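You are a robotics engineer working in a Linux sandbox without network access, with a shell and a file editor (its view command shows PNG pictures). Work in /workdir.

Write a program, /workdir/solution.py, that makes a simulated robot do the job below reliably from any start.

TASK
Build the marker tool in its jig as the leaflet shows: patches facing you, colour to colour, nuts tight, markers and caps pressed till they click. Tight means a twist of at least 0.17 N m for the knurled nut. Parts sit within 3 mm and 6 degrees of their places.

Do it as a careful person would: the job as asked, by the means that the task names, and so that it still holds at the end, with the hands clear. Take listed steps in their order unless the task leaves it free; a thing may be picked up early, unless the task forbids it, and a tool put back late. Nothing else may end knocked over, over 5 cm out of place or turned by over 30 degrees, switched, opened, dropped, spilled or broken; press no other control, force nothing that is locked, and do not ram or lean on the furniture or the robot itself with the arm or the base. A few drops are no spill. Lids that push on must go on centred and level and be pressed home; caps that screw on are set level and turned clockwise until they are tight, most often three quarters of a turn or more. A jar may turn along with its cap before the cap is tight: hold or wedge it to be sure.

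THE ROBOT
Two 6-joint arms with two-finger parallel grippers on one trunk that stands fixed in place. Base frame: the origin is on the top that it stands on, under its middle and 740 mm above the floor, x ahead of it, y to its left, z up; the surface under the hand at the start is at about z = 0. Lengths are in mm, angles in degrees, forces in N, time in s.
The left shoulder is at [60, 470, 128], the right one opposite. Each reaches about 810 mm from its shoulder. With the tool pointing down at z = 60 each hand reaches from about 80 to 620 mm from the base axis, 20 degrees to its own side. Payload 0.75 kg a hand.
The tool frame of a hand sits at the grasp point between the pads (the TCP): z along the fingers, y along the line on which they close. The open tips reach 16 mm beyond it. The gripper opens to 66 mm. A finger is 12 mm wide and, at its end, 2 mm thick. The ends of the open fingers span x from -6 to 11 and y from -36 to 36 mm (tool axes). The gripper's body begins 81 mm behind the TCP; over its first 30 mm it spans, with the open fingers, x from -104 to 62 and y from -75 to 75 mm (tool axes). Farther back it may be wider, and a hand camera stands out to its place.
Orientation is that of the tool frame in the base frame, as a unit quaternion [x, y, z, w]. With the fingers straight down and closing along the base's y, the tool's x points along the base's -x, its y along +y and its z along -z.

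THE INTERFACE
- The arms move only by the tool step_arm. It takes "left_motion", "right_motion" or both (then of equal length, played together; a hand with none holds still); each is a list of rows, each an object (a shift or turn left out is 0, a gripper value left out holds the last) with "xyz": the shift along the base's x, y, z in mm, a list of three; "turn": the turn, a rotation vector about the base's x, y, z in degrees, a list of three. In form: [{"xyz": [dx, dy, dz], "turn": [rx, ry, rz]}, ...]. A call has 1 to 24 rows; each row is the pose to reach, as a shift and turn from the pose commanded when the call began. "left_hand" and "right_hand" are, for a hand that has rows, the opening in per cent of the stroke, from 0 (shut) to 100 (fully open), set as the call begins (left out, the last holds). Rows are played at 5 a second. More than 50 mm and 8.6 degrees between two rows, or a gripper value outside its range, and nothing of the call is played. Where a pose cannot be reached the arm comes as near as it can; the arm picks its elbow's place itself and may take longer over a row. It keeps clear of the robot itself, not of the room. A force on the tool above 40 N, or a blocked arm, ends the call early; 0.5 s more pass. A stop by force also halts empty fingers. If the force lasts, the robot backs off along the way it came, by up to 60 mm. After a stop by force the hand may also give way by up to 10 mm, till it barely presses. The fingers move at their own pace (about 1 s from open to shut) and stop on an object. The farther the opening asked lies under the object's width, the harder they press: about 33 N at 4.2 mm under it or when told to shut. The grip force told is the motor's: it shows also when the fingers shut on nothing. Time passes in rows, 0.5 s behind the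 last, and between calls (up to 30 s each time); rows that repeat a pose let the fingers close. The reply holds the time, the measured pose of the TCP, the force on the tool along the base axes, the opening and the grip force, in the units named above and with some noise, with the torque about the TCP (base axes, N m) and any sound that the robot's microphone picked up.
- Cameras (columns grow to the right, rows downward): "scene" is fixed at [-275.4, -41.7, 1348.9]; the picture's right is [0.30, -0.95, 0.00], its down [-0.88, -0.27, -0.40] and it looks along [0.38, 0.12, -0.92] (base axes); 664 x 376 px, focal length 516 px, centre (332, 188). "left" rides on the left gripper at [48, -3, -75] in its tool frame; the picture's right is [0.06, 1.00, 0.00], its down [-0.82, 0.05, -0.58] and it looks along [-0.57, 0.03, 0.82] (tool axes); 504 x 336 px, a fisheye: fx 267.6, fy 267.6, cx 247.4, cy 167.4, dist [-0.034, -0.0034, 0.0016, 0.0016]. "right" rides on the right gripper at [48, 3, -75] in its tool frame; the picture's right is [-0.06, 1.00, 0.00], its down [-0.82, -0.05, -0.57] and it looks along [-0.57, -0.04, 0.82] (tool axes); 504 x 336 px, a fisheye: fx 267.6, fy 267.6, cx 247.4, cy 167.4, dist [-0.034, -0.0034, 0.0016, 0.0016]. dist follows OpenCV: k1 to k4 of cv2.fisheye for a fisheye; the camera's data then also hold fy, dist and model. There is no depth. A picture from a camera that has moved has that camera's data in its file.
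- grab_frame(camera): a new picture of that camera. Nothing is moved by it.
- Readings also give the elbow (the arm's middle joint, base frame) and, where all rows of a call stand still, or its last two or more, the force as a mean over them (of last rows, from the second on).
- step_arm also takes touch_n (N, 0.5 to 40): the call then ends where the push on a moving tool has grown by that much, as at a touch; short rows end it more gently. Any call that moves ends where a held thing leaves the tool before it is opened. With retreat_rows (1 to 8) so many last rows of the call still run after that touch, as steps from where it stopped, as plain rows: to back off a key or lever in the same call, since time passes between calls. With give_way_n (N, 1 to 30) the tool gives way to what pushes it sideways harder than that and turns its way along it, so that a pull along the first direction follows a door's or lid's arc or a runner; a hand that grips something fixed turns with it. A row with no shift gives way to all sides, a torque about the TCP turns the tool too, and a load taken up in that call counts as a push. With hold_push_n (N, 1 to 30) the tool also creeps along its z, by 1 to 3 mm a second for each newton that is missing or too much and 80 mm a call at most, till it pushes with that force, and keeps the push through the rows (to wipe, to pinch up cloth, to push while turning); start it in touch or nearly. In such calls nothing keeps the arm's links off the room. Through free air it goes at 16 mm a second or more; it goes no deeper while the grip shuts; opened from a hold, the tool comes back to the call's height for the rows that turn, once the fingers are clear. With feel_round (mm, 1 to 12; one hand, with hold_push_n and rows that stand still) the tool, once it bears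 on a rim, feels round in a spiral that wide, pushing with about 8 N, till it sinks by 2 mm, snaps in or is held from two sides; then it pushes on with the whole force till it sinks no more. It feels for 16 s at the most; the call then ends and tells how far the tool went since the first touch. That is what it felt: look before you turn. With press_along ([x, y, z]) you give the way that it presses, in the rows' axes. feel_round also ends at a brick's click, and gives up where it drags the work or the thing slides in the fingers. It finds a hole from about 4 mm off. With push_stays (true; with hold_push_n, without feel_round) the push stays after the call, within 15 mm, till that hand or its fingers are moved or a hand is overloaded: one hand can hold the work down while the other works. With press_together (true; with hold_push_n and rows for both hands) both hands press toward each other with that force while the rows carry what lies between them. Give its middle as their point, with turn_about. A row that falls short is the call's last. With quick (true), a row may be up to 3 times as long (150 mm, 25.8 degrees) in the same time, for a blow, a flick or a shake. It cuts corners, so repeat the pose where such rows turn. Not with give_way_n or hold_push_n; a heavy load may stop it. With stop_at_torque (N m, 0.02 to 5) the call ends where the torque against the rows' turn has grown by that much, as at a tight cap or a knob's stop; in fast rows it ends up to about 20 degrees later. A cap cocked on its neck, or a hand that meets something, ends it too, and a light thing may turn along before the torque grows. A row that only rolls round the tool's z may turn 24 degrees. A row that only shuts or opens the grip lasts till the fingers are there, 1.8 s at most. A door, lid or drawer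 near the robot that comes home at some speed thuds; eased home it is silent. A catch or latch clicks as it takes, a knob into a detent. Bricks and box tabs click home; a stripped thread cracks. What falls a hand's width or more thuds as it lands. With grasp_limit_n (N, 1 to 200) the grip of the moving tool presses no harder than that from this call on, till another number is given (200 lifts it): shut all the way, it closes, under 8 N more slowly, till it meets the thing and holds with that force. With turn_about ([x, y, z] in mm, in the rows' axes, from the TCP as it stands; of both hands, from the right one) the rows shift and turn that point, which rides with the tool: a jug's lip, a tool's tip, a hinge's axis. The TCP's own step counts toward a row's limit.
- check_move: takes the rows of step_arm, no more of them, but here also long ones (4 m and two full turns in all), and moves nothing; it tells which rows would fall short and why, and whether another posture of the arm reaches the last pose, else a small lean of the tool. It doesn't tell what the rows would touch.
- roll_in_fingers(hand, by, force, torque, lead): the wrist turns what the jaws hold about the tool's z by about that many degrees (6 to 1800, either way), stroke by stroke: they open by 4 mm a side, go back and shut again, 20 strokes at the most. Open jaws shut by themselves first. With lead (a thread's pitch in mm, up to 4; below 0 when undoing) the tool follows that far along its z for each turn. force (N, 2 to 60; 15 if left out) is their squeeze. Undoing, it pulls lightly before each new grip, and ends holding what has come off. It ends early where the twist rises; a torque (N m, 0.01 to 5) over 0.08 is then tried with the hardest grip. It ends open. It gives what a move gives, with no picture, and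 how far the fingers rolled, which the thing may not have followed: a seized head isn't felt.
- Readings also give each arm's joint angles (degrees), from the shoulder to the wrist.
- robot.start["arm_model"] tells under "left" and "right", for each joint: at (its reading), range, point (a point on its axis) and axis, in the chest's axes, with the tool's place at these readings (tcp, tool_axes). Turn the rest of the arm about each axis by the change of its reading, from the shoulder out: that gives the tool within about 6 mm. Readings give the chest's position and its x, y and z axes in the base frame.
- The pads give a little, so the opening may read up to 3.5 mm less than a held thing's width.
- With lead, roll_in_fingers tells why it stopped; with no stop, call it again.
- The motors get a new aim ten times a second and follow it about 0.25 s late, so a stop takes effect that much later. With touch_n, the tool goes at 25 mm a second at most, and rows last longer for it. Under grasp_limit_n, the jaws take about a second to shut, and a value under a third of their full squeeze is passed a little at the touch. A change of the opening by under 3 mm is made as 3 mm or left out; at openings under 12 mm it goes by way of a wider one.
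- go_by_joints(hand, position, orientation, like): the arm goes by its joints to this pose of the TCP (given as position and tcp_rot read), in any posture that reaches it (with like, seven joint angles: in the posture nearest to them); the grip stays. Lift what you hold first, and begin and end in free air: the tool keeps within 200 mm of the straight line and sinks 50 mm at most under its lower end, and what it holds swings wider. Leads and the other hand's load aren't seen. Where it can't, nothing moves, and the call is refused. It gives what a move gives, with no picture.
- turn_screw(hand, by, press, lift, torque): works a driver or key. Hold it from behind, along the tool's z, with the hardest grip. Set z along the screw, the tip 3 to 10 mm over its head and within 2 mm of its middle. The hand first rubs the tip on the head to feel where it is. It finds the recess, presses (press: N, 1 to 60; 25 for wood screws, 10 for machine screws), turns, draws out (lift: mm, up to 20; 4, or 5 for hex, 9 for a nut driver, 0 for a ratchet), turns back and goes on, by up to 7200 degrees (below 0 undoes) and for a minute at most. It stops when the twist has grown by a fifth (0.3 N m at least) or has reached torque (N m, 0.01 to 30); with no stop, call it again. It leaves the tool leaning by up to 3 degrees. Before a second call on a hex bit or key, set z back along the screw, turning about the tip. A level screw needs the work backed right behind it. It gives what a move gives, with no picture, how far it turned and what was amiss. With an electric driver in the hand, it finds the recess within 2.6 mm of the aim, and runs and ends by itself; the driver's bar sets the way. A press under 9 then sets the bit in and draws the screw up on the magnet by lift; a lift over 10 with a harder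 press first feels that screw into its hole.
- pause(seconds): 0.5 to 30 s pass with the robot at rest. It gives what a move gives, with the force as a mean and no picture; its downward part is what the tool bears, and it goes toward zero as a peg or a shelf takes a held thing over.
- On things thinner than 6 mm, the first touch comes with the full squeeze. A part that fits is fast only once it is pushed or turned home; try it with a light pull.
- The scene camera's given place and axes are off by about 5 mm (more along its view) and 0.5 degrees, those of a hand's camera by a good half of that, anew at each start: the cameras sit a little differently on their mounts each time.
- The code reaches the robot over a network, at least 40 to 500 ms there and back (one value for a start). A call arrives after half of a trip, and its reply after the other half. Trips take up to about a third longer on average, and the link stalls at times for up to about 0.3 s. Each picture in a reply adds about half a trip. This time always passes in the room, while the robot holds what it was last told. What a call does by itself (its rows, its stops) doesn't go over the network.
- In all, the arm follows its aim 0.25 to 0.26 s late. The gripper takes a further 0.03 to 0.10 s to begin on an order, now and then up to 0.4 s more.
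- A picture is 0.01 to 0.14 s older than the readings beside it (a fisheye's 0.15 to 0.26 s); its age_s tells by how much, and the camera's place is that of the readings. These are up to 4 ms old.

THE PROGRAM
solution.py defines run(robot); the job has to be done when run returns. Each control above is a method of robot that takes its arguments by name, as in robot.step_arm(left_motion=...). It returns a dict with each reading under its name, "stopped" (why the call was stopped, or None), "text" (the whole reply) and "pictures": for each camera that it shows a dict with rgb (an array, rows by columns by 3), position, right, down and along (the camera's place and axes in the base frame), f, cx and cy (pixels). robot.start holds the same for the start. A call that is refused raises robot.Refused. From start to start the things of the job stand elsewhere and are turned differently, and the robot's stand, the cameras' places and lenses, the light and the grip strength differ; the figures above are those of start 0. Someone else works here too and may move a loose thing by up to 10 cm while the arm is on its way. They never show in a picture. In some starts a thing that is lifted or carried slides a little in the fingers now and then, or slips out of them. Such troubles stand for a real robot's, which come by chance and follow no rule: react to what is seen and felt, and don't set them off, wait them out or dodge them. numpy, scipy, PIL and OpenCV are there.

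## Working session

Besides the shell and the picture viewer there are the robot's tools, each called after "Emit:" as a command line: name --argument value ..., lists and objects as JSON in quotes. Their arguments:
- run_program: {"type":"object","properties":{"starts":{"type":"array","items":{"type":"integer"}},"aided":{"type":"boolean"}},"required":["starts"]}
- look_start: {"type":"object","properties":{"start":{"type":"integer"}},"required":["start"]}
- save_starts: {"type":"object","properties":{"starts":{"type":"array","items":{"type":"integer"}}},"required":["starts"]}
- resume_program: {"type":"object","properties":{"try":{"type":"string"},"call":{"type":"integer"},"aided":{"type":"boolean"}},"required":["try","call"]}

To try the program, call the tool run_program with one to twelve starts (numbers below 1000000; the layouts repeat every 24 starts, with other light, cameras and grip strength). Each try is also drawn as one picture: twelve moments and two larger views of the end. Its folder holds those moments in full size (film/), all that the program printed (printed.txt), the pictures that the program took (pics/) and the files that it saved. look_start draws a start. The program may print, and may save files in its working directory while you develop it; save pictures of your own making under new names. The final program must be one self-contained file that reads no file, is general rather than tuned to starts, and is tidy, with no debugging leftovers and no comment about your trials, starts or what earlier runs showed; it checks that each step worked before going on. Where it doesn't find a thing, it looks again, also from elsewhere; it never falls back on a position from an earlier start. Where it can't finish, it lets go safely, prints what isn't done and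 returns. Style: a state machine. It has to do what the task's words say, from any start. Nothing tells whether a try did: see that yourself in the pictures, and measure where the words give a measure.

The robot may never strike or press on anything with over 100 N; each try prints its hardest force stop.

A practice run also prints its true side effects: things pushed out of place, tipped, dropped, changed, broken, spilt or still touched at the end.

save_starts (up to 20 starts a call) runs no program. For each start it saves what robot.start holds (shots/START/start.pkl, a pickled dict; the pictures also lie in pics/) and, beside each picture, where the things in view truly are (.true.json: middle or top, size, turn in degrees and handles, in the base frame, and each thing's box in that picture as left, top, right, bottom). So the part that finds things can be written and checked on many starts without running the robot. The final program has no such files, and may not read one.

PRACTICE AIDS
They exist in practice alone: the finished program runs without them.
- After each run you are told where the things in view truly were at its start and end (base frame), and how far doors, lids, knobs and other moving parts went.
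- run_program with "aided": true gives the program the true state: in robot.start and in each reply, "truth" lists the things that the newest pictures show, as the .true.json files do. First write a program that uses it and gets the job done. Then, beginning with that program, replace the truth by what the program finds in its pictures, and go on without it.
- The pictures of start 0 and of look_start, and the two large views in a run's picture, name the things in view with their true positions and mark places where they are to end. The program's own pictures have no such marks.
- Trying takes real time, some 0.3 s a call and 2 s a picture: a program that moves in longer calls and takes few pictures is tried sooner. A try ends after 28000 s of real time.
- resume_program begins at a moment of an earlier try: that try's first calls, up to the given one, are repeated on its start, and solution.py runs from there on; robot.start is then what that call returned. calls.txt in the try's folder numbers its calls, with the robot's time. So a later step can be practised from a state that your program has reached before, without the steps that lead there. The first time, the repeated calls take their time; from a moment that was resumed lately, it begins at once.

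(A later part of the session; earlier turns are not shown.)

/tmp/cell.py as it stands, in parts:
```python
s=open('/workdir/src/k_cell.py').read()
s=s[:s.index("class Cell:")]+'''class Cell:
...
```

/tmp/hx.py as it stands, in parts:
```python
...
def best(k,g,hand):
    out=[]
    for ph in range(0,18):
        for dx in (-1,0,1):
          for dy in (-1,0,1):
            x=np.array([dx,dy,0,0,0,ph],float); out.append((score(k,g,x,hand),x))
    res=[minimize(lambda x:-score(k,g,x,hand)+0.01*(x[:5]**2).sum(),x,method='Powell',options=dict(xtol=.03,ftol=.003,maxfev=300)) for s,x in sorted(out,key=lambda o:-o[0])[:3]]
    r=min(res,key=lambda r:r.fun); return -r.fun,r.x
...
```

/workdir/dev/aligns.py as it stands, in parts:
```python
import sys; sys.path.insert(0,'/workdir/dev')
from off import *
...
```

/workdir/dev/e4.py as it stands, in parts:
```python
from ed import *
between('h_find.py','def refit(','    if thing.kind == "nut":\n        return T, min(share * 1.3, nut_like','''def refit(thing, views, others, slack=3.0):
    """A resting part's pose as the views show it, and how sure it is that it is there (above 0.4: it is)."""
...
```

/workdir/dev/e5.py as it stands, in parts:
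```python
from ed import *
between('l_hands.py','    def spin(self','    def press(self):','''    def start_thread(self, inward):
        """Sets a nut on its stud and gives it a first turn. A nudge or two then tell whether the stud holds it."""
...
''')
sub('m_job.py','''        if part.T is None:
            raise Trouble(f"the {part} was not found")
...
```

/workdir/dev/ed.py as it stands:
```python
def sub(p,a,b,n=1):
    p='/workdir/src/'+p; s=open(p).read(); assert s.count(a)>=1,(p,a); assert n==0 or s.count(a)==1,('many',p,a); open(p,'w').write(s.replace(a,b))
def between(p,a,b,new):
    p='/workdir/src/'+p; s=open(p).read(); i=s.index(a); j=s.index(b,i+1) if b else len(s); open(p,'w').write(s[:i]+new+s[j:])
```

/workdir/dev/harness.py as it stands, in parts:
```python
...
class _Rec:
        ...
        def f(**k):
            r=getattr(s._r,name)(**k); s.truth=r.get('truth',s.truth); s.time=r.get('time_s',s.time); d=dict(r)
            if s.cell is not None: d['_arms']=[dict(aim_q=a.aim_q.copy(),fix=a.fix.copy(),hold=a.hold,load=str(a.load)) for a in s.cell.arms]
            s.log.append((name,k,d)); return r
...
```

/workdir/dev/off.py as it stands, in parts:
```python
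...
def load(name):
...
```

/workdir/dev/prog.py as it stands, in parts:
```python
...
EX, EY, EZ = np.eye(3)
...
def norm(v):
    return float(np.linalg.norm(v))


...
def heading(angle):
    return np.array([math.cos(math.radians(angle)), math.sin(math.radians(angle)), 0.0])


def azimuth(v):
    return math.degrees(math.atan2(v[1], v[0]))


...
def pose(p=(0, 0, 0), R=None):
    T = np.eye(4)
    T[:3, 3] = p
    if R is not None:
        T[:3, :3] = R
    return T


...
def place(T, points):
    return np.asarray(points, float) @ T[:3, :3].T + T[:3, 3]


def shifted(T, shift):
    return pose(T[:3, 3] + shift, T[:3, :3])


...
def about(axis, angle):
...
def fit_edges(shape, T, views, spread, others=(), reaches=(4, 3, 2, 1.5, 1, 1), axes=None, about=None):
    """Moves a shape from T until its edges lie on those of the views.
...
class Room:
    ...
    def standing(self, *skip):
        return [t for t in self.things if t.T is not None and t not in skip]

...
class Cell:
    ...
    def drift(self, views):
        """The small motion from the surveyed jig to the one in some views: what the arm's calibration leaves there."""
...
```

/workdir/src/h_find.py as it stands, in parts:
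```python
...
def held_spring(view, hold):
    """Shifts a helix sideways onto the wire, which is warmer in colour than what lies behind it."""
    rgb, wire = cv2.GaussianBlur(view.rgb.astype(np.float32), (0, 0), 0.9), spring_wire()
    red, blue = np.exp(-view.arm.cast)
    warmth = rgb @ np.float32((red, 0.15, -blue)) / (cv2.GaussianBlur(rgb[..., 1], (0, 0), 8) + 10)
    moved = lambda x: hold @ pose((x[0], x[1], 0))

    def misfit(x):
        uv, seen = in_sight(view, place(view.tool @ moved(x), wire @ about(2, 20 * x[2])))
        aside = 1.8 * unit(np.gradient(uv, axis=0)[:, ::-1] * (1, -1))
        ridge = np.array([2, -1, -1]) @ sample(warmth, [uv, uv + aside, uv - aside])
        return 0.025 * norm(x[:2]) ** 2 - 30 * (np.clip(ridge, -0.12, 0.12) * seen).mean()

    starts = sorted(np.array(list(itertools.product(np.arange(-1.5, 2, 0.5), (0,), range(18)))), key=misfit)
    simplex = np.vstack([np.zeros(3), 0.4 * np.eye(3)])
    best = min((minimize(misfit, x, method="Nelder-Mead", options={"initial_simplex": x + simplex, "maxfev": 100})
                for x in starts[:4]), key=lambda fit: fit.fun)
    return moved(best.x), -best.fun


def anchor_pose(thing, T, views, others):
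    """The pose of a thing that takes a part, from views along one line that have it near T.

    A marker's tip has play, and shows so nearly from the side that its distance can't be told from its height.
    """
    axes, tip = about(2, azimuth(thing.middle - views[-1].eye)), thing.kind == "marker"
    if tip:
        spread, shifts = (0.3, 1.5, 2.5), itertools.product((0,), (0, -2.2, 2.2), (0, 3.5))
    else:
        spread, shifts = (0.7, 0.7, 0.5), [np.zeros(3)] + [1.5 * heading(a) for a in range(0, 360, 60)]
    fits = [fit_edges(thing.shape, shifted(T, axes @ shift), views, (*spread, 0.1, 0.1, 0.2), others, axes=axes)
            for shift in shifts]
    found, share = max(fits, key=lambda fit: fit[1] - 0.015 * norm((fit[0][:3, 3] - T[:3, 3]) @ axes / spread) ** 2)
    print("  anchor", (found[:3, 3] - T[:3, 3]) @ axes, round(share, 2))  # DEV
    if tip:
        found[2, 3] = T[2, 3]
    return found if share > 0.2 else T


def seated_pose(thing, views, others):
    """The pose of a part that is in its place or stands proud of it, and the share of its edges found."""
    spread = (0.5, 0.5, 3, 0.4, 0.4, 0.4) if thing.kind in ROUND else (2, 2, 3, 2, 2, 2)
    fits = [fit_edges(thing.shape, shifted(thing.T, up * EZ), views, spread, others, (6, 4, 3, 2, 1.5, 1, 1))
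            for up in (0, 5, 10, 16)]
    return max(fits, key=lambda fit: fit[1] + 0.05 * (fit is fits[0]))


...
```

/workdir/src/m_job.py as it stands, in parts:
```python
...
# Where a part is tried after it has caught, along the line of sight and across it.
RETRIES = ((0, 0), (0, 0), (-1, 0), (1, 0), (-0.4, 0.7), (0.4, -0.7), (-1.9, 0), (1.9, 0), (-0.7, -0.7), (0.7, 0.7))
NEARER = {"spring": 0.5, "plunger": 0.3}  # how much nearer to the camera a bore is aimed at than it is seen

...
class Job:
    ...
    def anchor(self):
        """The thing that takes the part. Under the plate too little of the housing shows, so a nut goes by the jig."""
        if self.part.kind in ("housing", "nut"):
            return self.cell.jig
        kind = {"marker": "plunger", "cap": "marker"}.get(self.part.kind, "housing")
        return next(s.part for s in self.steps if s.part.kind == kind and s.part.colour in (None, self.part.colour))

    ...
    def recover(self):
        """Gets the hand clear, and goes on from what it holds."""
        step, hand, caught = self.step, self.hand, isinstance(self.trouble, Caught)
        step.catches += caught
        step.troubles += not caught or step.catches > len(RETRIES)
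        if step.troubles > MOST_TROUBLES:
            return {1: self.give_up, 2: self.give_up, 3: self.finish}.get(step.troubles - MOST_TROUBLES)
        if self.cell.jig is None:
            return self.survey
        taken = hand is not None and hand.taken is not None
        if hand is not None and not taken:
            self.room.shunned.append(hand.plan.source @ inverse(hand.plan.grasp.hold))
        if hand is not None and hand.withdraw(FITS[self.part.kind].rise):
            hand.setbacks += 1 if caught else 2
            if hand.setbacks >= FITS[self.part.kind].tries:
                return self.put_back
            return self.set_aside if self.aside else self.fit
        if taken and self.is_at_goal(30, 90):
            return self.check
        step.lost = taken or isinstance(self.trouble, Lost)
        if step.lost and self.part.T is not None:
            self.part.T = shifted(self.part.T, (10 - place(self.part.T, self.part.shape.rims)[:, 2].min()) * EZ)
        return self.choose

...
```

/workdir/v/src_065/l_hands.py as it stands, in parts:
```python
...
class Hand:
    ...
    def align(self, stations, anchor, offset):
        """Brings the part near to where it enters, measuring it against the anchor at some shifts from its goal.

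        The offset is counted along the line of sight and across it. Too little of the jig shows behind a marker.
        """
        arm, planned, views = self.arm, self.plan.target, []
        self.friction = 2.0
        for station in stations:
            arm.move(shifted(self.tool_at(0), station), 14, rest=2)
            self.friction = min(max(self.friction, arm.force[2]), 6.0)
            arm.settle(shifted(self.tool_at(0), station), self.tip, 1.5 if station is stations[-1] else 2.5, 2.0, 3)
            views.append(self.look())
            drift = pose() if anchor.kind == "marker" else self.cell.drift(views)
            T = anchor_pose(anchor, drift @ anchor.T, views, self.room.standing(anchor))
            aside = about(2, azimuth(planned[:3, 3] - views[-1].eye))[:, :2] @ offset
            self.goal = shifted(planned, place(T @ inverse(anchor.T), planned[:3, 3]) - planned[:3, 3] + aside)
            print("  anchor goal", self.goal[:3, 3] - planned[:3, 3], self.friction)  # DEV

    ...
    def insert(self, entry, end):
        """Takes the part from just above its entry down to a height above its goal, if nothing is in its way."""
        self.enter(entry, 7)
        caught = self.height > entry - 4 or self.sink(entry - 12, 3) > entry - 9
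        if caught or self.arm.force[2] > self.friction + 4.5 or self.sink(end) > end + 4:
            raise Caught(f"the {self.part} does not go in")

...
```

```bash
cd /workdir && cat > /tmp/s2.py <<'EOF'
import pickle,sys,numpy as np
from scipy.optimize import minimize
from scipy.stats import norm as N
np.set_printoptions(precision=2,suppress=True,linewidth=160)
R=pickle.load(open(f'/tmp/s1_{sys.argv[1]}.pkl','rb'))
last=None
for r in R:
    key=(r['run'],round(r['goal'][1]))
    print(r['run'][-3:] if key!=last else '   ',int(r['ok']),'az %4.0f r %4.0f l %2.0f'%(r['az'],r['radial'],r['lean']),'aim',r['aim'][:2].round(1),'miss',r['miss'][:2].round(1),'shift',r['shift'][:2].round(1),'e',r['sinks'][0].round(1),*[s[2].round(1) for s in r['sinks'][1:]]); last=key
EOF
python3 /tmp/s2.py spring
```

```text
206 1 az  -89 r  -46 l  0 aim [0.6 0.4] miss [ 0.4 -0.1] shift [-0.3  0.3] e [-0.8 -1.2  7.7] 4.4 0.8
206 1 az  -88 r  -50 l  0 aim [0.4 0.3] miss [-0.3 -0.1] shift [-0.6  0.3] e [-0.2 -0.4  8.7] 3.8 -0.1
206 1 az  -89 r  -53 l  0 aim [0.4 0. ] miss [-0.2 -0.2] shift [-0.2  0.5] e [-0.7 -0.1  9.1] 4.6 0.4
208 1 az  -86 r  -47 l  0 aim [ 0.6 -0.3] miss [-0.2 -0.2] shift [0.3 0.3] e [-1.4 -0.6  7.6] 3.7 -0.0
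208 1 az  -87 r  -51 l  0 aim [ 0.7 -0.2] miss [-0.3 -0.2] shift [0.5 0.2] e [-0.8 -0.1  8.7] 4.5 0.1
208 0 az   74 r  -54 l 55 aim [0.3 1.6] miss [ 0.1 -0.1] shift [1.6 0.3] e [ 0.2 -0.3 14.8]
    0 az   75 r  -54 l 55 aim [0.2 1.7] miss [0.  0.1] shift [ 1.8 -0. ] e [ 0.3 -0.1 13.7]
    1 az   75 r  -54 l 55 aim [-0.6  1.6] miss [-0.  -0.2] shift [-0.4  0.3] e [0.6 0.3 7.7] 4.0 0.7
192 1 az  -88 r  -60 l  0 aim [1.5 0.6] miss [-0.3  0.2] shift [-0.6  1. ] e [-1.4  0.1  7.9] 4.8 0.9
192 1 az  -86 r  -63 l  0 aim [1.3 0.5] miss [0.1 0.1] shift [0.  0.7] e [-0.7 -0.6 10.8] 4.9 -0.4
192 1 az  -87 r  -65 l 12 aim [1.4 0.5] miss [0.3 0.1] shift [-0.7  0.8] e [ 0.5 -1.3  8.8] 4.2 1.4
196 0 az  -80 r  -60 l  0 aim [1.  0.6] miss [-0.   0.2] shift [0.5 0.4] e [-1.4  0.6 14.8]
    0 az  -81 r  -60 l  0 aim [1.  0.7] miss [-0.1 -0.4] shift [0.4 0.5] e [-1.1  0.2 14.6]
    1 az  -82 r  -60 l  0 aim [-0.2  1.1] miss [-0.1 -0.1] shift [-0.   0.4] e [-0.4 -1.   7.6] 3.8 1.1
196 0 az  -82 r  -62 l  0 aim [1.7 0.9] miss [-0.   0.3] shift [-0.3  0.6] e [ 0.3  0.1 15.9]
    0 az  -82 r  -62 l  0 aim [1.7 0.8] miss [-0.1  0.2] shift [0.  0.3] e [-1.6  0.4 14.7]
    1 az  -82 r  -62 l  0 aim [0.5 0.9] miss [-0.3 -0.3] shift [0.1 0.3] e [-0.1 -1.1  7.6] 3.7 -0.6
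196 0 az  -76 r  -64 l 12 aim [1.3 0.6] miss [ 0.2 -0.2] shift [0.4 0.9] e [ 0.2 -0.3 13.5]
    1 az  -76 r  -64 l 11 aim [1.4 0.7] miss [-0.3  0. ] shift [0.9 0.6] e [-0.6 -0.3  8. ] 4.8 -0.2
212 1 az  -88 r  -60 l  1 aim [0.2 0.3] miss [-0.4  0.2] shift [0. 0.] e [-0.4  0.6 10.3] 5.1 0.2
212 0 az  -85 r  -62 l 12 aim [-2.   1.2] miss [0.4 0.2] shift [0.6 0.2] e [ 0.1 -0.1 10.8] 10.9
    0 az  -82 r  -62 l 12 aim [-3.4  1.5] miss [ 0.2 -0.1] shift [0.6 0.3] e [-0.1 -0.4 12.5]
    0 az  -91 r  -62 l 12 aim [-1.5  1. ] miss [ 0.  -0.2] shift [-0.8 -0.2] e [-1.1 -0.5 12.3]
    0 az  -86 r  -62 l 12 aim [1.7 0.5] miss [-0.3 -0.3] shift [-0. -0.] e [ 0.8  0.4 13.7]
    1 az  -89 r  -62 l 12 aim [0.5 1.2] miss [-0.3  0.1] shift [0.1 0.3] e [-0.2 -0.   8.2] 3.4 -0.7
212 0 az  -88 r  -64 l  0 aim [1.  0.7] miss [-0.2  0.1] shift [0.9 0. ] e [-0.3 -0.6  9.5] 6.7
    0 az  -89 r  -64 l  0 aim [-5.8  0.3] miss [0.3 0. ] shift [0.1 0.2] e [-0.5 -0.8 12.9]
    0 az  -89 r  -64 l  0 aim [-4.5  0.5] miss [0.3 0.1] shift [-0.5  0.2] e [ 0.8  0.5 13.8]
    0 az  -88 r  -64 l  0 aim [-2.5  0.6] miss [0.3 0. ] shift [0.3 0.2] e [ 0.   0.2 13. ]
    0 az  -89 r  -64 l  0 aim [-3.9  1.2] miss [-0.1 -0.1] shift [-0.1  0.1] e [ 0.5  0.6 13.2]
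    0 az  -88 r  -64 l  0 aim [-2.9 -0.2] miss [0.3 0.3] shift [-0.1  0.1] e [ 1.7  0.8 13. ]
    0 az  -89 r  -64 l  1 aim [-5.6  0.5] miss [0.1 0.2] shift [0.4 0.1] e [-0.3 -0.1 13.4]
    0 az  -87 r  -64 l  0 aim [-0.9  0.6] miss [-0.2 -0.2] shift [0.1 0.1] e [ 1.1 -0.2 12.8]
    0 az  -88 r  -64 l  0 aim [-4.  -0.2] miss [-0.3 -0.2] shift [0.2 0.1] e [-0.8  0.1 12.7]
    0 az  -90 r  -64 l  0 aim [-4.1  0.9] miss [-0.4  0.2] shift [-0.2  0.2] e [-0.8 -0.1 13. ]
    1 az  -88 r  -64 l  1 aim [1.6 0.3] miss [-0.2 -0. ] shift [0. 0.] e [ 0.3 -0.3  8.2] 4.2 1.4
215 1 az  -88 r  -59 l 12 aim [1.  0.7] miss [-0.   0.1] shift [-0.1  0.4] e [ 0.1 -0.8  8.4] 3.8 -0.0
215 1 az  -90 r  -61 l  0 aim [0.1 0.9] miss [-0.4 -0. ] shift [-0.6  0.4] e [-0.8 -0.7  8. ] 3.8 0.2
215 1 az  -89 r  -63 l  0 aim [0.2 0.8] miss [-0.2 -0.2] shift [0.1 0.5] e [-0.5  0.   9.4] 5.8 0.2
216 1 az  -92 r  -60 l  0 aim [ 0.  -0.2] miss [0.  0.4] shift [-0.8 -0.3] e [-0.9 -0.3  8.9] 3.5 0.1
216 1 az  -92 r  -63 l  0 aim [-0.  -0.3] miss [-0.3  0.1] shift [-0.9 -0.3] e [-0.5  0.5  8.5] 3.3 -0.6
216 1 az  -92 r  -65 l 12 aim [ 0.  -0.3] miss [-0.1  0.1] shift [-0.5 -0.1] e [-0.6 -0.5  7.5] 4.1 0.6
217 0 az  -83 r  -53 l  0 aim [-0.8  0.2] miss [-0.3  0. ] shift [0.9 1.2] e [ 0.4 -0.4 13.8]
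    0 az  -83 r  -53 l  0 aim [-0.6  0.5] miss [-0.1 -0.1] shift [-0.2  1.2] e [ 0.6 -0.2 13. ]
    0 az  -83 r  -53 l  0 aim [-1.7  0.4] miss [-0.2 -0.2] shift [0.7 1.3] e [ 0.8  0.3 13.4]
    1 az  -84 r  -53 l  0 aim [0.6 0.5] miss [0.1 0.3] shift [0.7 1.1] e [-0.3  0.4  9.3] 3.6 0.1
217 1 az  -78 r  -56 l 12 aim [-0.5  0.4] miss [-0.3 -0.2] shift [0.2 1.2] e [ 0.4 -0.9  9.4] 3.4 -0.3
217 1 az  -83 r  -58 l  0 aim [-0.7  0.3] miss [ 0.  -0.2] shift [-0.2  1.1] e [-0.4 -0.1  8.9] 4.5 -0.3
218 0 az  -86 r  -47 l  0 aim [-0.5  0.1] miss [0.4 0.2] shift [1.5 0.2] e [ 0.8  0.8 14.8]
    0 az  -86 r  -47 l  0 aim [-0.4  0.1] miss [-0.3 -0.2] shift [0.6 0.2] e [ 0.1 -0.5 14.1]
    0 az  -82 r  -47 l 11 aim [-1.6 -0.1] miss [ 0.1 -0.4] shift [-0.4  0.3] e [-0.4 -0.4 14. ]
    1 az  -79 r  -47 l 12 aim [ 0.4 -0. ] miss [0.  0.4] shift [0.1 0.8] e [-0.4 -0.1  8.1] 4.2 0.3
218 0 az  -84 r  -51 l  1 aim [-0.5 -0.3] miss [-0.2  1.2] shift [-1.   0.2] e [-1.   2.  14.4]
    0 az  -84 r  -51 l  0 aim [-0.4  0. ] miss [-0.3  0.2] shift [-0.3  0.2] e [-0.   0.7 13.9]
    0 az  -82 r  -51 l  0 aim [-1.4 -0.2] miss [ 0.  -0.4] shift [-0.3  0.2] e [ 0.3 -0.4 14.3]
    1 az  -76 r  -51 l 12 aim [ 0.3 -0. ] miss [ 0.1 -0.4] shift [0.5 0.5] e [-0.3 -0.1  9.9] 4.2 1.9
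218 1 az  -83 r  -54 l  0 aim [-0.5 -0.3] miss [-0.  -0.4] shift [ 1.2 -0. ] e [-0.7 -0.9  8.1] 4.1 -0.4
219 1 az  -88 r  -47 l 12 aim [-0.5 -0.5] miss [-0.3  0.1] shift [-0.2  0.6] e [-0.7 -1.   9.7] 5.0 1.4
219 0 az  -87 r  -51 l 12 aim [-1.1 -0.3] miss [-0.  -0.1] shift [-0.3  0.5] e [-0.7  0.5 14.8]
    1 az  -87 r  -51 l 11 aim [-1.3 -0.3] miss [-0.1  0.3] shift [0.6 0.5] e [-0.6 -0.3  8.1] 3.7 -1.0
219 1 az  -87 r  -54 l 12 aim [-1.9 -0. ] miss [ 0.1 -0.2] shift [0.2 0.6] e [-0.1 -0.3  9.6] 4.2 -0.9
225 1 az  -92 r  -59 l  0 aim [1. 0.] miss [ 0.2 -0.2] shift [-0.2  0.1] e [-0.1 -0.1  9.8] 4.4 1.0
225 1 az  -90 r  -62 l  0 aim [ 0.6 -0.3] miss [-0.3 -0.2] shift [-0.7  0.3] e [-0.1  0.5  9.8] 3.7 -0.8
225 1 az  -92 r  -64 l 55 aim [ 1.7 -0.1] miss [-0.5 -0.2] shift [ 0.6 -0.1] e [-0.6  0.   9.1] 2.9 0.6
228 0 az  -86 r  -59 l  0 aim [0.5 0.2] miss [-0.4  0.1] shift [0.6 0.3] e [-0.1  0.  13.7]
    0 az  -85 r  -59 l  0 aim [0.1 0. ] miss [-0.  -0.4] shift [0.5 0.4] e [ 0.5 -0.  13.7]
    0 az  -85 r  -59 l  0 aim [-0.5 -0.2] miss [0.4 0.5] shift [0.9 0.4] e [ 0.9 -0.8 14.2]
    1 az  -86 r  -59 l  0 aim [1.4 0.1] miss [ 0.3 -0. ] shift [-0.1  0.3] e [-1.  -0.8  7.9] 3.8 0.8
228 1 az  -87 r  -62 l  0 aim [ 0.2 -0.1] miss [ 0.  -0.1] shift [0.6 0.2] e [-0.5 -0.3  9.2] 3.9 -0.4
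228 1 az  -87 r  -64 l  0 aim [0.2 0.2] miss [-0.4  0. ] shift [0.4 0.4] e [-0.4  1.   9.1] 3.9 -0.3
236 1 az  -91 r  -60 l  0 aim [0.6 0.7] miss [ 0.1 -0.1] shift [-0.1 -0. ] e [ 0.1 -0.8  9.7] 2.8 -0.8
236 0 az  -91 r  -62 l 12 aim [0.1 0.6] miss [-0.3  0.2] shift [ 0.8 -0. ] e [-0.4  0.1 14.1]
    1 az  -88 r  -62 l 12 aim [0.2 0.6] miss [-0.1 -0.3] shift [0.8 0.1] e [ 0.2 -0.2  8.9] 3.6 0.2
237 1 az  -82 r  -59 l  0 aim [ 0.3 -0.7] miss [ 0.1 -0.2] shift [-0.1  0.3] e [-0.3 -0.4  8.4] 3.1 0.1
237 0 az -102 r  -62 l 55 aim [ 0.6 -0.6] miss [-0.1  0.2] shift [ 2.1 -1.4] e [ 0.8  0.4 14.1]
    1 az -101 r  -62 l 54 aim [ 0.9 -0.6] miss [-0.2 -0.3] shift [1.  0.7] e [-0.1 -0.5  9.2] 4.0 0.9
237 1 az  -84 r  -64 l  0 aim [-0.4 -0.4] miss [0.  0.3] shift [0.2 0.1] e [-0.9  0.1  8. ] 4.1 -0.8
221 1 az  -89 r  -60 l  1 aim [0.1 0.4] miss [-0.1  0.3] shift [-0.5  0. ] e [-1.8 -0.5  8.4] 4.2 1.7
221 1 az  -89 r  -62 l 12 aim [-0.1 -0.1] miss [-0.1  0.2] shift [-1.8 -0. ] e [-0.8  0.3  8.3] 4.2 1.3
221 1 az  -88 r  -65 l  0 aim [-0.2  0.5] miss [-0.3  0.1] shift [-0.3  0.1] e [-0.7 -0.1  8.6] 3.6 0.1
223 1 az  -88 r  -47 l  0 aim [-0.9 -0.1] miss [-0.1  0. ] shift [-0.4  0.2] e [-0.1 -0.4  8.6] 4.2 0.3
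223 0 az  -88 r  -50 l  0 aim [-0.6 -0.2] miss [-0.3 -0.1] shift [0.3 0.2] e [ 1.  -0.2 13.5]
    1 az  -88 r  -50 l  0 aim [-0.7 -0.1] miss [-0.1 -0.1] shift [-0.1  0.2] e [-0.6 -0.9  8.9] 4.3 -0.1
223 0 az  -88 r  -53 l  0 aim [-0.7 -0.5] miss [0.5 0.4] shift [-0.1  0.2] e [ 1.1  0.3 13.9]
    0 az  -88 r  -53 l  0 aim [-0.8 -0.1] miss [-0.  -0.1] shift [0.  0.2] e [ 1.2 -0.1 13.5]
    0 az  -88 r  -53 l  0 aim [-1.8 -0.2] miss [ 0.2 -0.2] shift [0.2 0.1] e [ 1.1  0.1 14.3]
    1 az  -88 r  -53 l  0 aim [ 0.1 -0.1] miss [-0.2  0.1] shift [0.2 0.2] e [-0.1 -0.5  8.2] 3.3 -0.6
224 1 az  -91 r  -53 l  0 aim [-1.7 -0.1] miss [0.2 0.3] shift [-0.4 -0.4] e [-0.6  0.2  8.1] 3.9 0.3
224 1 az  -91 r  -56 l 12 aim [-1.9 -0.1] miss [0.3 0. ] shift [-0.7 -0.3] e [ 0.2 -0.3  8.8] 5.3 -0.0
224 1 az  -90 r  -58 l  0 aim [-1.8  0.1] miss [ 0.3 -0.3] shift [-1.1 -0.2] e [-0.1 -0.1  8.3] 5.5 0.3
226 1 az  -86 r  -52 l  0 aim [-0.4 -0.2] miss [ 0.4 -0.2] shift [-0.   0.3] e [-0.6 -0.6  9.2] 4.3 0.3
226 1 az  -81 r  -55 l 12 aim [-0.7 -0. ] miss [-0.  -0.2] shift [0.3 0.8] e [ 0.7 -0.3  9.2] 3.8 0.2
226 1 az  -86 r  -57 l  0 aim [-0.3 -0.1] miss [-0.4 -0. ] shift [-0.5  0.1] e [0.3 0.  8.5] 4.0 0.2
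227 0 az  -88 r  -47 l  0 aim [-0.5  0.2] miss [0.2 0.6] shift [0.6 0.2] e [ 1.1  0.5 14.3]
    1 az  -87 r  -47 l  0 aim [-0.4  0. ] miss [0.3 0.3] shift [-0.6 -0.1] e [ 0.  -0.3  8.6] 3.0 -0.9
227 0 az  -85 r  -50 l 12 aim [-0.7 -0.1] miss [-0.3  0.3] shift [-0.1  0.1] e [-0.1 -0.3 13.6]
    1 az  -86 r  -50 l 11 aim [-0.8  0. ] miss [ 0.1 -0.2] shift [-0.1  0.1] e [ 1.1 -0.3  9.6] 3.6 -0.7
227 1 az  -87 r  -53 l  1 aim [-1.5 -0.1] miss [-0.3  0. ] shift [0.4 0.1] e [ 0.  -0.2  8.3] 4.2 -1.4
229 0 az  -87 r  -52 l  1 aim [-0.4 -1.4] miss [ 0.  -0.2] shift [0.3 0.2] e [ 0.4  0.4 14.9]
    0 az  -86 r  -52 l  0 aim [-0.5 -1.3] miss [0.1 0.4] shift [-0.3  0.3] e [ 0.7  1.1 15. ]
    1 az  -87 r  -52 l  0 aim [-1.3 -1.4] miss [ 0.4 -0. ] shift [-0.1  0.2] e [ 0.  -0.2  8.3] 3.5 0.1
229 1 az  -88 r  -55 l 12 aim [-0.8 -1.2] miss [-0.2 -0.2] shift [0.6 0.4] e [-1.  -0.4  9. ] 4.0 0.5
229 0 az  -89 r  -57 l  0 aim [-0.5 -1.1] miss [-0.2 -0.1] shift [-0.5 -0. ] e [ 0.3  0.7 14.3]
    1 az  -88 r  -57 l  0 aim [-0.6 -1.3] miss [-0.3 -0.1] shift [-1.2  0.2] e [ 0.2 -0.2  9.3] 4.0 -0.5
231 1 az  -88 r  -55 l  0 aim [0.6 0. ] miss [-0.2  0.3] shift [-0.   0.5] e [-1.2 -0.   7.9] 4.0 0.4
231 0 az  -90 r  -58 l  0 aim [-0.5  0.2] miss [-0.4  0.1] shift [0.2 0.3] e [ 1.1  0.5 12.9]
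    0 az  -87 r  -58 l  0 aim [-0.2 -0.1] miss [-0.4 -0. ] shift [0.  0.4] e [ 0.3 -0.2 13.6]
    0 az  -89 r  -58 l  1 aim [-1.4 -0. ] miss [ 0.2 -0.1] shift [0.4 0.3] e [ 0.3  0.1 13.2]
    1 az  -88 r  -58 l  0 aim [ 0.4 -0.2] miss [ 0.2 -0.3] shift [-0.1  0.2] e [-0.1 -1.2  8.9] 3.5 -1.0
231 0 az  -84 r  -61 l 12 aim [-0.7  0.1] miss [ 0.4 -0.2] shift [1.3 0.3] e [ 0.3 -0.2 14. ]
    0 az  -84 r  -61 l 12 aim [-0.8 -0.4] miss [0.3 0.2] shift [0.7 0.5] e [ 0.1  0.2 13.7]
    0 az  -85 r  -61 l 12 aim [-1.7 -0.6] miss [0.3 0.2] shift [0.1 0.4] e [ 0.2 -0.3 13.6]
    1 az  -87 r  -61 l 12 aim [0.2 0.2] miss [-0.4 -0.1] shift [0.6 0.3] e [-0.9 -0.8  7.5] 4.4 0.2
233 0 az  -88 r  -47 l 55 aim [ 0.5 -0.6] miss [ 0.3 -0. ] shift [1.8 0.6] e [ 1.9  1.6 15.6]
    1 az  -88 r  -47 l 55 aim [ 0.3 -0.6] miss [-0.3 -0. ] shift [1.9 0.4] e [-0.3 -0.6  9.8] 4.1 1.3
233 1 az  -86 r  -51 l  1 aim [-0.6  0. ] miss [0.  0.4] shift [0.2 0.5] e [-0.7  0.3  8.6] 4.7 -0.2
233 1 az  -87 r  -54 l  0 aim [-0.3  0.2] miss [-0.4  0.2] shift [0.8 0.5] e [-0.3 -0.4  8.4] 3.2 0.6
234 1 az  -87 r  -55 l 55 aim [2.1 0.2] miss [ 0.  -0.3] shift [1.6 0.7] e [ 0.1 -0.7 10.3] 4.0 1.0
234 1 az  -82 r  -58 l 12 aim [0.6 0.5] miss [-0.4  0.1] shift [0.5 1.1] e [-1.   0.2  8.4] 3.9 0.3
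234 1 az  -81 r  -61 l 11 aim [0.1 0.6] miss [0.1 0.3] shift [0.7 0.5] e [-0.2 -0.4  8.9] 3.9 0.6
235 1 az  -91 r  -46 l  1 aim [-1.1  0.9] miss [ 0.2 -0.3] shift [0.  0.4] e [-0.9 -0.6  8.4] 3.6 -0.0
235 1 az  -91 r  -50 l  0 aim [-1.2  0.8] miss [-0.2 -0.2] shift [0.1 0.3] e [-0.9 -0.1  7.1] 3.8 1.4
235 0 az   75 r  -53 l 55 aim [-1.8  0.5] miss [-0.1  0.3] shift [ 2.1 -0. ] e [ 1.   0.3 13.8]
    0 az   75 r  -53 l 55 aim [-1.3  0.6] miss [ 0.3 -0.2] shift [2.3 0.1] e [ 0.8  0.2 13.9]
    1 az   75 r  -53 l 55 aim [-1.5  1.1] miss [-0.1 -0.1] shift [0.8 0.1] e [0.5 0.2 9.3] 4.5 0.7
238 1 az  -80 r  -59 l 12 aim [-0.2 -0.4] miss [ 0.3 -0.2] shift [1.1 0.7] e [-0.9 -0.8  9.1] 4.0 -0.0
238 0 az  -84 r  -62 l  0 aim [ 0.2 -0.1] miss [-0.1 -0.3] shift [0.1 0.7] e [-0.  -1.  12.8]
    1 az  -86 r  -62 l  0 aim [-0.4 -0.2] miss [ 0.2 -0.3] shift [0.1 0.6] e [ 0.1 -0.3  7.8] 2.9 -0.9
238 0 az  -85 r  -64 l  0 aim [-0.5 -0.1] miss [-0.  0.] shift [-0.9  0.9] e [ 0.6  1.  16.8]
    0 az  -84 r  -64 l  0 aim [-0.5 -0.3] miss [-0.2  0.1] shift [-0.2  0.8] e [ 0.9  1.2 16.6]
    1 az  -85 r  -64 l  0 aim [-1.4 -0.1] miss [ 0.9 -0. ] shift [0.1 0.7] e [0.4 0.2 9.4] 3.7 -1.0
241 0 az  -84 r  -53 l  0 aim [ 0.2 -0.4] miss [-0.3  0.3] shift [0.6 0.5] e [ 0.8  0.1 13.4]
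    0 az  -85 r  -53 l  0 aim [ 0.6 -0.6] miss [0.3 0.3] shift [0.5 0.5] e [-0.1 -0.1 14.5]
    0 az  -84 r  -53 l  0 aim [-0.7 -0.6] miss [-0.1 -0.1] shift [0.2 0.4] e [-0.2 -0.2 14.2]
    1 az  -83 r  -53 l  0 aim [ 1.4 -0.8] miss [0.3 0.1] shift [0.5 0.5] e [ 0.2 -0.1  8.2] 3.0 -0.7
241 1 az  -84 r  -56 l  0 aim [ 0.1 -0.6] miss [-0.3 -0.1] shift [1.8 0.5] e [-0.6 -0.7  9.2] 3.2 -0.3
241 1 az  -77 r  -58 l 12 aim [-0.8 -0.8] miss [-0.1 -0.2] shift [0.2 0.4] e [ 0.  -0.1 10.3] 4.4 -1.8
```

```bash
cd /workdir && cat > /tmp/s3.py <<'EOF'
import pickle,sys,numpy as np
from scipy.optimize import minimize
from scipy.stats import norm as N
np.set_printoptions(precision=2,suppress=True,linewidth=160)
R=[r for r in pickle.load(open(f'/tmp/s1_spring.pkl','rb')) if not r['run'].endswith('212')]
RET=np.array(((0, 0), (0, 0), (-1, 0), (1, 0), (-0.4, 0.7), (0.4, -0.7), (-1.9, 0), (1.9, 0), (-0.7, -0.7), (0.7, 0.7)))
last=None;k=0
for r in R:
    key=(r['run'],round(r['goal'][1])); k=k+1 if key==last else 0; last=key; r['off']=RET[k%10]-(0.5,0)
# mean housing estimate per run
for run in {r['run'] for r in R}:
    S=[r for r in R if r['run']==run and abs(r['az']+88)<20]; m=np.mean([r['aim'][:2]-r['off'] for r in S],0)
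    for r in R:
        if r['run']==run: r['dev']=r['aim'][:2]-r['off']-m if abs(r['az']+88)<20 else np.zeros(2); r['m']=m
ok=np.array([r['ok'] for r in R])
def X(name,j): return np.array([r[name][j] for r in R])
def fit(names):
    def nll(p):
        x=X('off',0)+X('miss',0)+p[0]; y=X('off',1)+X('miss',1)+p[1]
        for i,(n,j) in enumerate(names):
            if j==0: x=x+p[4+i]*X(n,0)
            else: y=y+p[4+i]*X(n,1)
        P=np.clip(N.cdf((p[2]-np.hypot(x,y))/abs(p[3])),0.03,0.97)
        return -np.log(np.where(ok,P,1-P)).sum()+0.3*np.sum(p[4:]**2)
    b=min((minimize(nll,np.r_[a,0,1.0,0.5,np.zeros(len(names))],method='Powell') for a in (-.5,0,.5)),key=lambda f:f.fun); print(names,round(b.fun,1),b.x)
fit([]); fit([('shift',0)]); fit([('shift',1)]); fit([('shift',0),('shift',1)]); fit([('shift',0),('dev',0)]); fit([('shift',0),('dev',0),('shift',1),('dev',1)]);fit([('shift',0),('m',0)]); fit([('shift',0),('miss',0)])
print(len(R),ok.sum())
EOF
python3 /tmp/s3.py; python3 /tmp/s1.py plate >/dev/null; python3 /tmp/s2.py plate
```

```text
[] 75.7 [-16.09  32.72  36.98   0.81]
[('shift', 0)] 71.0 [-122.2   150.36  194.47    0.77   -0.64]
[('shift', 1)] 75.6 [-31.2   62.42  70.33   0.8    0.09]
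[('shift', 0), ('shift', 1)] 70.7 [-33.25  60.99  70.08   0.66  -0.72   0.1 ]
[('shift', 0), ('dev', 0)] 70.5 [-150.69  197.19  248.88    0.76   -0.65   -0.38]
[('shift', 0), ('dev', 0), ('shift', 1), ('dev', 1)] 70.7 [-98.23  97.   138.87   0.83  -0.58  -0.34   0.09  -0.45]
[('shift', 0), ('m', 0)] 69.8 [-50.07  83.11  97.57   0.66  -0.7    0.29]
[('shift', 0), ('miss', 0)] 69.1 [-57.67  66.29  88.51   0.62  -0.51  -0.97]
120 74
206 1 az  -84 r  -50 l  1 aim [-0.  -0.3] miss [-0.1  0.3] shift [0.1 0.4] e [-0.4 -0.8 11.8] 7.2 0.6
208 1 az  -86 r  -51 l  0 aim [-0.1 -0.2] miss [-0.2 -0.1] shift [0.7 0.2] e [-0.7 -0.3 10.8] 6.0 0.8
192 0 az  -88 r  -63 l  0 aim [-0.   0.8] miss [-0.   0.2] shift [-0.8  0.9] e [ 1.   0.2 15.2]
    1 az  -87 r  -63 l  1 aim [0.1 0.8] miss [ 0.4 -0.1] shift [-0.7  0.9] e [ 0.8 -0.5 10.9] 7.2 1.8
196 0 az  -80 r  -62 l  0 aim [ 0.8 -1.4] miss [-0.1 -0. ] shift [0.5 0.6] e [ 0.7  0.3 17.4]
    0 az  -80 r  -62 l  1 aim [ 0.8 -1.3] miss [0.  0.1] shift [0.5 0.6] e [ 0.6  0.5 17.4]
    0 az  -80 r  -62 l  1 aim [ 0.6 -1.4] miss [-0.   0.3] shift [0.5 0.6] e [-0.3  0.8 14.2]
    0 az  -82 r  -62 l  2 aim [ 0.7 -1.7] miss [-0.1  0.1] shift [0.2 0.7] e [ 0.4  0.5 17.7]
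    0 az  -80 r  -62 l  2 aim [-0.6 -1.1] miss [ 0.2 -0.1] shift [0.4 0.6] e [ 0.1 -0.3 17.5]
    0 az  -80 r  -62 l  1 aim [ 0.1 -2.3] miss [0.1 0.4] shift [0.4 0.6] e [ 0.8  0.5 17.6]
    0 az  -82 r  -62 l  0 aim [-1.3  0.1] miss [-0.2  0.2] shift [0.7 0.6] e [-0.3  0.3 17.4]
    0 az  -81 r  -62 l  0 aim [ 1.6 -2.4] miss [-0.  0.] shift [0.7 0.6] e [ 0.8  0.  17.5]
    0 az  -80 r  -62 l  1 aim [ 0.3 -0.4] miss [ 0.  -0.4] shift [0.7 0.6] e [ 0.2  0.2 13.4] 12.3
    0 az  -82 r  -62 l  4 aim [ 1.3 -0.5] miss [0.1 0.1] shift [0.4 0.7] e [ 0.1 -0.4 17.5]
    0 az  -82 r  -62 l  4 aim [-0.2 -1.9] miss [-0.1  0.1] shift [0.4 0.7] e [ 0.2 -0.1 17.6]
    0 az  -82 r  -62 l  3 aim [0.1 0.3] miss [ 0.2 -0. ] shift [0.5 0.6] e [ 0.3 -0.1 13.7] 10.0
    1 az  -80 r  -62 l  0 aim [-0.9  0.1] miss [-0.1  0.3] shift [0.4 0.6] e [ 0.6  0.3 11.2] 6.6 0.7
212 1 az  -85 r  -62 l  1 aim [ 0.1 -0.2] miss [-0.3 -0.2] shift [-0.2  0.3] e [ 0.1  0.3 12.7] 6.8 0.1
215 1 az  -88 r  -61 l  0 aim [-0.3  0.5] miss [0.3 0.1] shift [-0.2  0.6] e [ 0.1  0.2 11. ] 6.8 0.6
216 1 az  -91 r  -63 l  0 aim [-0.4 -0.5] miss [0.1 0.2] shift [ 0.2 -0.2] e [ 0.1  0.2 10.2] 6.2 1.0
217 1 az  -82 r  -56 l  0 aim [0. 0.] miss [-0.1 -0.1] shift [0.7 1.2] e [ 0.   0.2 10.8] 5.8 1.1
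218 1 az  -83 r  -51 l  1 aim [-0.3  0.3] miss [-0.4 -0.1] shift [0. 0.] e [-1.2 -0.8 10.2] 5.2 0.7
219 1 az  -84 r  -51 l  1 aim [-0.7 -0.5] miss [-0.  -0.2] shift [-0.1  0.6] e [ 0.1 -0.6 11.4] 6.2 0.2
225 0 az  -89 r  -62 l  0 aim [ 0.3 -0.2] miss [0.  0.2] shift [-0.   0.2] e [ 0.7  1.  15.1]
    0 az  -91 r  -62 l  2 aim [ 0.4 -0.5] miss [-0.1  0.1] shift [0.1 0.2] e [-0.2  0.6 17.5]
    0 az  -90 r  -62 l  2 aim [-0.8 -1.3] miss [-0.4  0. ] shift [0.1 0.2] e [-0.2  0.4 17.5]
    1 az  -89 r  -62 l  2 aim [ 1.4 -0.4] miss [0.3 0. ] shift [0.1 0.2] e [-0.2  0.5 11.2] 5.4 -0.6
228 1 az  -87 r  -62 l  0 aim [0.7 0.3] miss [0.4 0.1] shift [-0.3  0.4] e [-0.3 -0.4 10. ] 4.9 0.3
237 0 az  -85 r  -62 l  0 aim [0. 0.] miss [-0.   0.4] shift [0.1 0.1] e [ 0.3  1.1 17.3]
    0 az  -84 r  -62 l  0 aim [0. 0.] miss [-0.2  0.4] shift [0.1 0.1] e [ 0.2  0.5 14.5]
    0 az  -82 r  -62 l  3 aim [-1.7  0.2] miss [0.2 0.1] shift [0.4 0. ] e [ 0.3 -0.1 17.3]
    1 az  -84 r  -62 l  4 aim [0.7 0.2] miss [-0.2  0.3] shift [ 0.5 -0. ] e [-0.3 -0.5 10.2] 5.6 -0.9
221 1 az  -86 r  -62 l  1 aim [ 0.1 -0.6] miss [-0.2 -0. ] shift [0.1 0. ] e [-0.2 -0.  11.3] 6.5 0.5
223 1 az  -87 r  -50 l  0 aim [-0.1  0.2] miss [0.2 0.1] shift [-0.3  0.2] e [-0.1 -0.5 10.7] 6.9 0.5
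224 0 az  -88 r  -56 l  0 aim [ 0.1 -0.4] miss [-0.2 -0.4] shift [-0.  -0.4] e [ 0.2  0.4 17.9]
    0 az  -90 r  -56 l  0 aim [ 0.1 -0.1] miss [0.1 0.2] shift [ 0.  -0.4] e [ 0.2  0.3 17.3]
    1 az  -91 r  -56 l  0 aim [-2.5  0.3] miss [-0.3  0.1] shift [ 0.  -0.4] e [-0.4  0.3 11.5] 6.6 0.2
226 1 az  -83 r  -55 l  8 aim [-1.  -0.3] miss [0.3 0.2] shift [0.3 0.1] e [ 0.2 -0.4 11.3] 5.4 -1.0
227 0 az  -88 r  -50 l  1 aim [0.6 1.1] miss [ 0.1 -0. ] shift [0.  0.1] e [ 1.1  0.7 18. ]
    1 az  -86 r  -50 l  1 aim [0. 0.] miss [0.2 0.1] shift [0.  0.1] e [-0.4 -0.4 10.1] 5.5 0.4
229 0 az  -89 r  -55 l  1 aim [0. 0.] miss [ 0.1 -0.4] shift [-0.   0.3] e [ 0.7  0.5 16.9]
    0 az  -88 r  -55 l  1 aim [-0.  -0.7] miss [-0.2  0.3] shift [0.  0.3] e [-0.  -0.  12.2] 11.2
    0 az  -88 r  -55 l  2 aim [-1. -0.] miss [-0.1 -0.2] shift [-0.2  0.4] e [ 0.7  0.  16.7]
    1 az  -87 r  -55 l  1 aim [ 1. -0.] miss [ 0.2 -0.2] shift [-0.1  0.4] e [ 0.1 -1.2 11.8] 5.9 0.1
231 1 az  -87 r  -58 l  0 aim [-0.4 -0.2] miss [-0.3 -0.2] shift [-0.1  0.4] e [-0.3 -0.8 10.1] 5.5 0.7
233 1 az  -86 r  -51 l  0 aim [ 0.4 -0. ] miss [0.2 0.2] shift [0.1 0.5] e [ 0.1  0.2 10.6] 6.0 -0.4
234 1 az  -84 r  -58 l  1 aim [0.  0.5] miss [-0.4 -0. ] shift [-0.2  0.9] e [-0.3 -0.3  9.6] 5.6 -0.3
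235 1 az  -91 r  -50 l  1 aim [-0.9  0.8] miss [-0.3 -0.3] shift [-0.6  0.3] e [-0.5 -0.7 10.9] 6.6 0.6
238 0 az  -83 r  -62 l  1 aim [-0.2  0.4] miss [-0.3 -0.3] shift [-0.2  0.7] e [ 1.1  0.5 15.5]
    0 az  -82 r  -62 l  2 aim [0.  0.2] miss [-0.3  0.2] shift [-0.1  0.7] e [-0.6  0.5 13.9] 14.0
    0 az  -85 r  -62 l  3 aim [-1.5  1.7] miss [0.4 0.2] shift [0.1 0.7] e [ 0.8  0.7 16.6]
    0 az  -85 r  -62 l  2 aim [0.9 1.7] miss [-0.2 -0.4] shift [-0.   0.7] e [ 0.7 -0.  16.8]
    1 az  -85 r  -62 l  3 aim [-0.4  0.7] miss [-0.1 -0.3] shift [-0.   0.7] e [-0.1 -1.  11.9] 6.2 0.5
241 1 az  -83 r  -56 l  1 aim [-0.3 -0.2] miss [ 0.1 -0.3] shift [0.4 0.4] e [ 0.2 -0.2 11.1] 6.3 0.4
```

```bash
cd /workdir && cat > /tmp/e1.py <<'EOF'
import sys; sys.path.insert(0,'/workdir/dev')
from ed import *
between('h_find.py','def anchor_pose(','def seated_pose(','''def anchor_pose(thing, T, views, others):
    """The pose of a thing that takes a part, from views along one line that have it near T."""
    axes, spread = about(2, azimuth(thing.middle - views[-1].eye)), (0.7, 0.7, 0.5)
    fits = [fit_edges(thing.shape, shifted(T, axes @ shift), views, (*spread, 0.1, 0.1, 0.2), others, axes=axes)
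            for shift in [np.zeros(3)] + [1.5 * heading(a) for a in range(0, 360, 60)]]
    found, share = max(fits, key=lambda fit: fit[1] - 0.015 * norm((fit[0][:3, 3] - T[:3, 3]) @ axes / spread) ** 2)
    print("  anchor", (found[:3, 3] - T[:3, 3]) @ axes, round(share, 2))  # DEV
    return found if share > 0.2 else T


def tip_pose(marker, views, others):
    """A fitted marker's pose, shifted to where its tip is. The tip has play, and shows higher the farther off it is."""
    T, axes = marker.T, about(2, azimuth(marker.middle - views[-1].eye))
    shift = lambda found: (place(found, 105.6 * EZ) - place(T, 105.6 * EZ)) @ axes
    fits = [fit_edges(marker.shape, shifted(T, axes @ start), views, (0.01, 2.5, 3.5, 1.5, 0.1, 0.2), others,
                      axes=axes, about=95 * EZ) for start in itertools.product((0,), (0, -2.2, 2.2), (-1, 2.5))]
    found, share = max(fits, key=lambda fit: fit[1] - 0.015 * norm((shift(fit[0]) - 1.2 * EZ) / (0.3, 1.8, 2.5)) ** 2)
    _, aside, up = shift(found)
    print("  anchor", shift(found), round(share, 2))  # DEV
    return shifted(T, axes @ (np.clip(0.83 * (up - 1.85), -3, 3), aside, 0)) if share > 0.2 else T


''')
sub('l_hands.py','''            drift = pose() if anchor.kind == "marker" else self.cell.drift(views)
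            T = anchor_pose(anchor, drift @ anchor.T, views, self.room.standing(anchor))
''','''            if anchor.kind == "marker":
                T = tip_pose(anchor, views, self.room.standing(anchor))
            else:
                T = anchor_pose(anchor, self.cell.drift(views) @ anchor.T, views, self.room.standing(anchor))
''')
sub('h_find.py','''    return moved(best.x), -best.fun''','''    return moved(best.x * (0.5, 1, 1)), -best.fun''')
sub('h_find.py','''    """Shifts a helix sideways onto the wire, which is warmer in colour than what lies behind it."""''',
'''    """Shifts a helix sideways onto the wire, which is warmer in colour than what lies behind it.

    A shift toward the camera shows poorly, and counts half.
    """''')
sub('m_job.py','''RETRIES = ((0, 0), (0, 0), (-1, 0), (1, 0), (-0.4, 0.7), (0.4, -0.7), (-1.9, 0), (1.9, 0), (-0.7, -0.7), (0.7, 0.7))
NEARER = {"spring": 0.5, "plunger": 0.3}''','''RETRIES = ((0, 0), (0, 0), (1, 0), (-1, 0), (0, -0.9), (0, 0.9), (1.9, 0), (-1.9, 0), (1, -1), (-1, 1), (-1, -1), (1, 1))
NEARER = {"spring": 0.3, "plunger": 0.3}''')
sub('m_job.py','step.catches > len(RETRIES)','step.catches > 1.5 * len(RETRIES)')
EOF
cat dev/ed.py; python3 /tmp/e1.py; git diff --stat 2>/dev/null; grep -n "tip_pose" src/*.py; ls /tmp/c*.py
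```

```text
def sub(p,a,b,n=1):
    p='/workdir/src/'+p; s=open(p).read(); assert s.count(a)>=1,(p,a); assert n==0 or s.count(a)==1,('many',p,a); open(p,'w').write(s.replace(a,b))
def between(p,a,b,new):
    p='/workdir/src/'+p; s=open(p).read(); i=s.index(a); j=s.index(b,i+1) if b else len(s); open(p,'w').write(s[:i]+new+s[j:])
src/h_find.py:318:def tip_pose(marker, views, others):
src/l_hands.py:131:                T = tip_pose(anchor, views, self.room.standing(anchor))
/tmp/c.py
/tmp/c1.py
/tmp/c2.py
/tmp/c3.py
/tmp/c4.py
/tmp/c5.py
/tmp/c6.py
/tmp/cell.py
```

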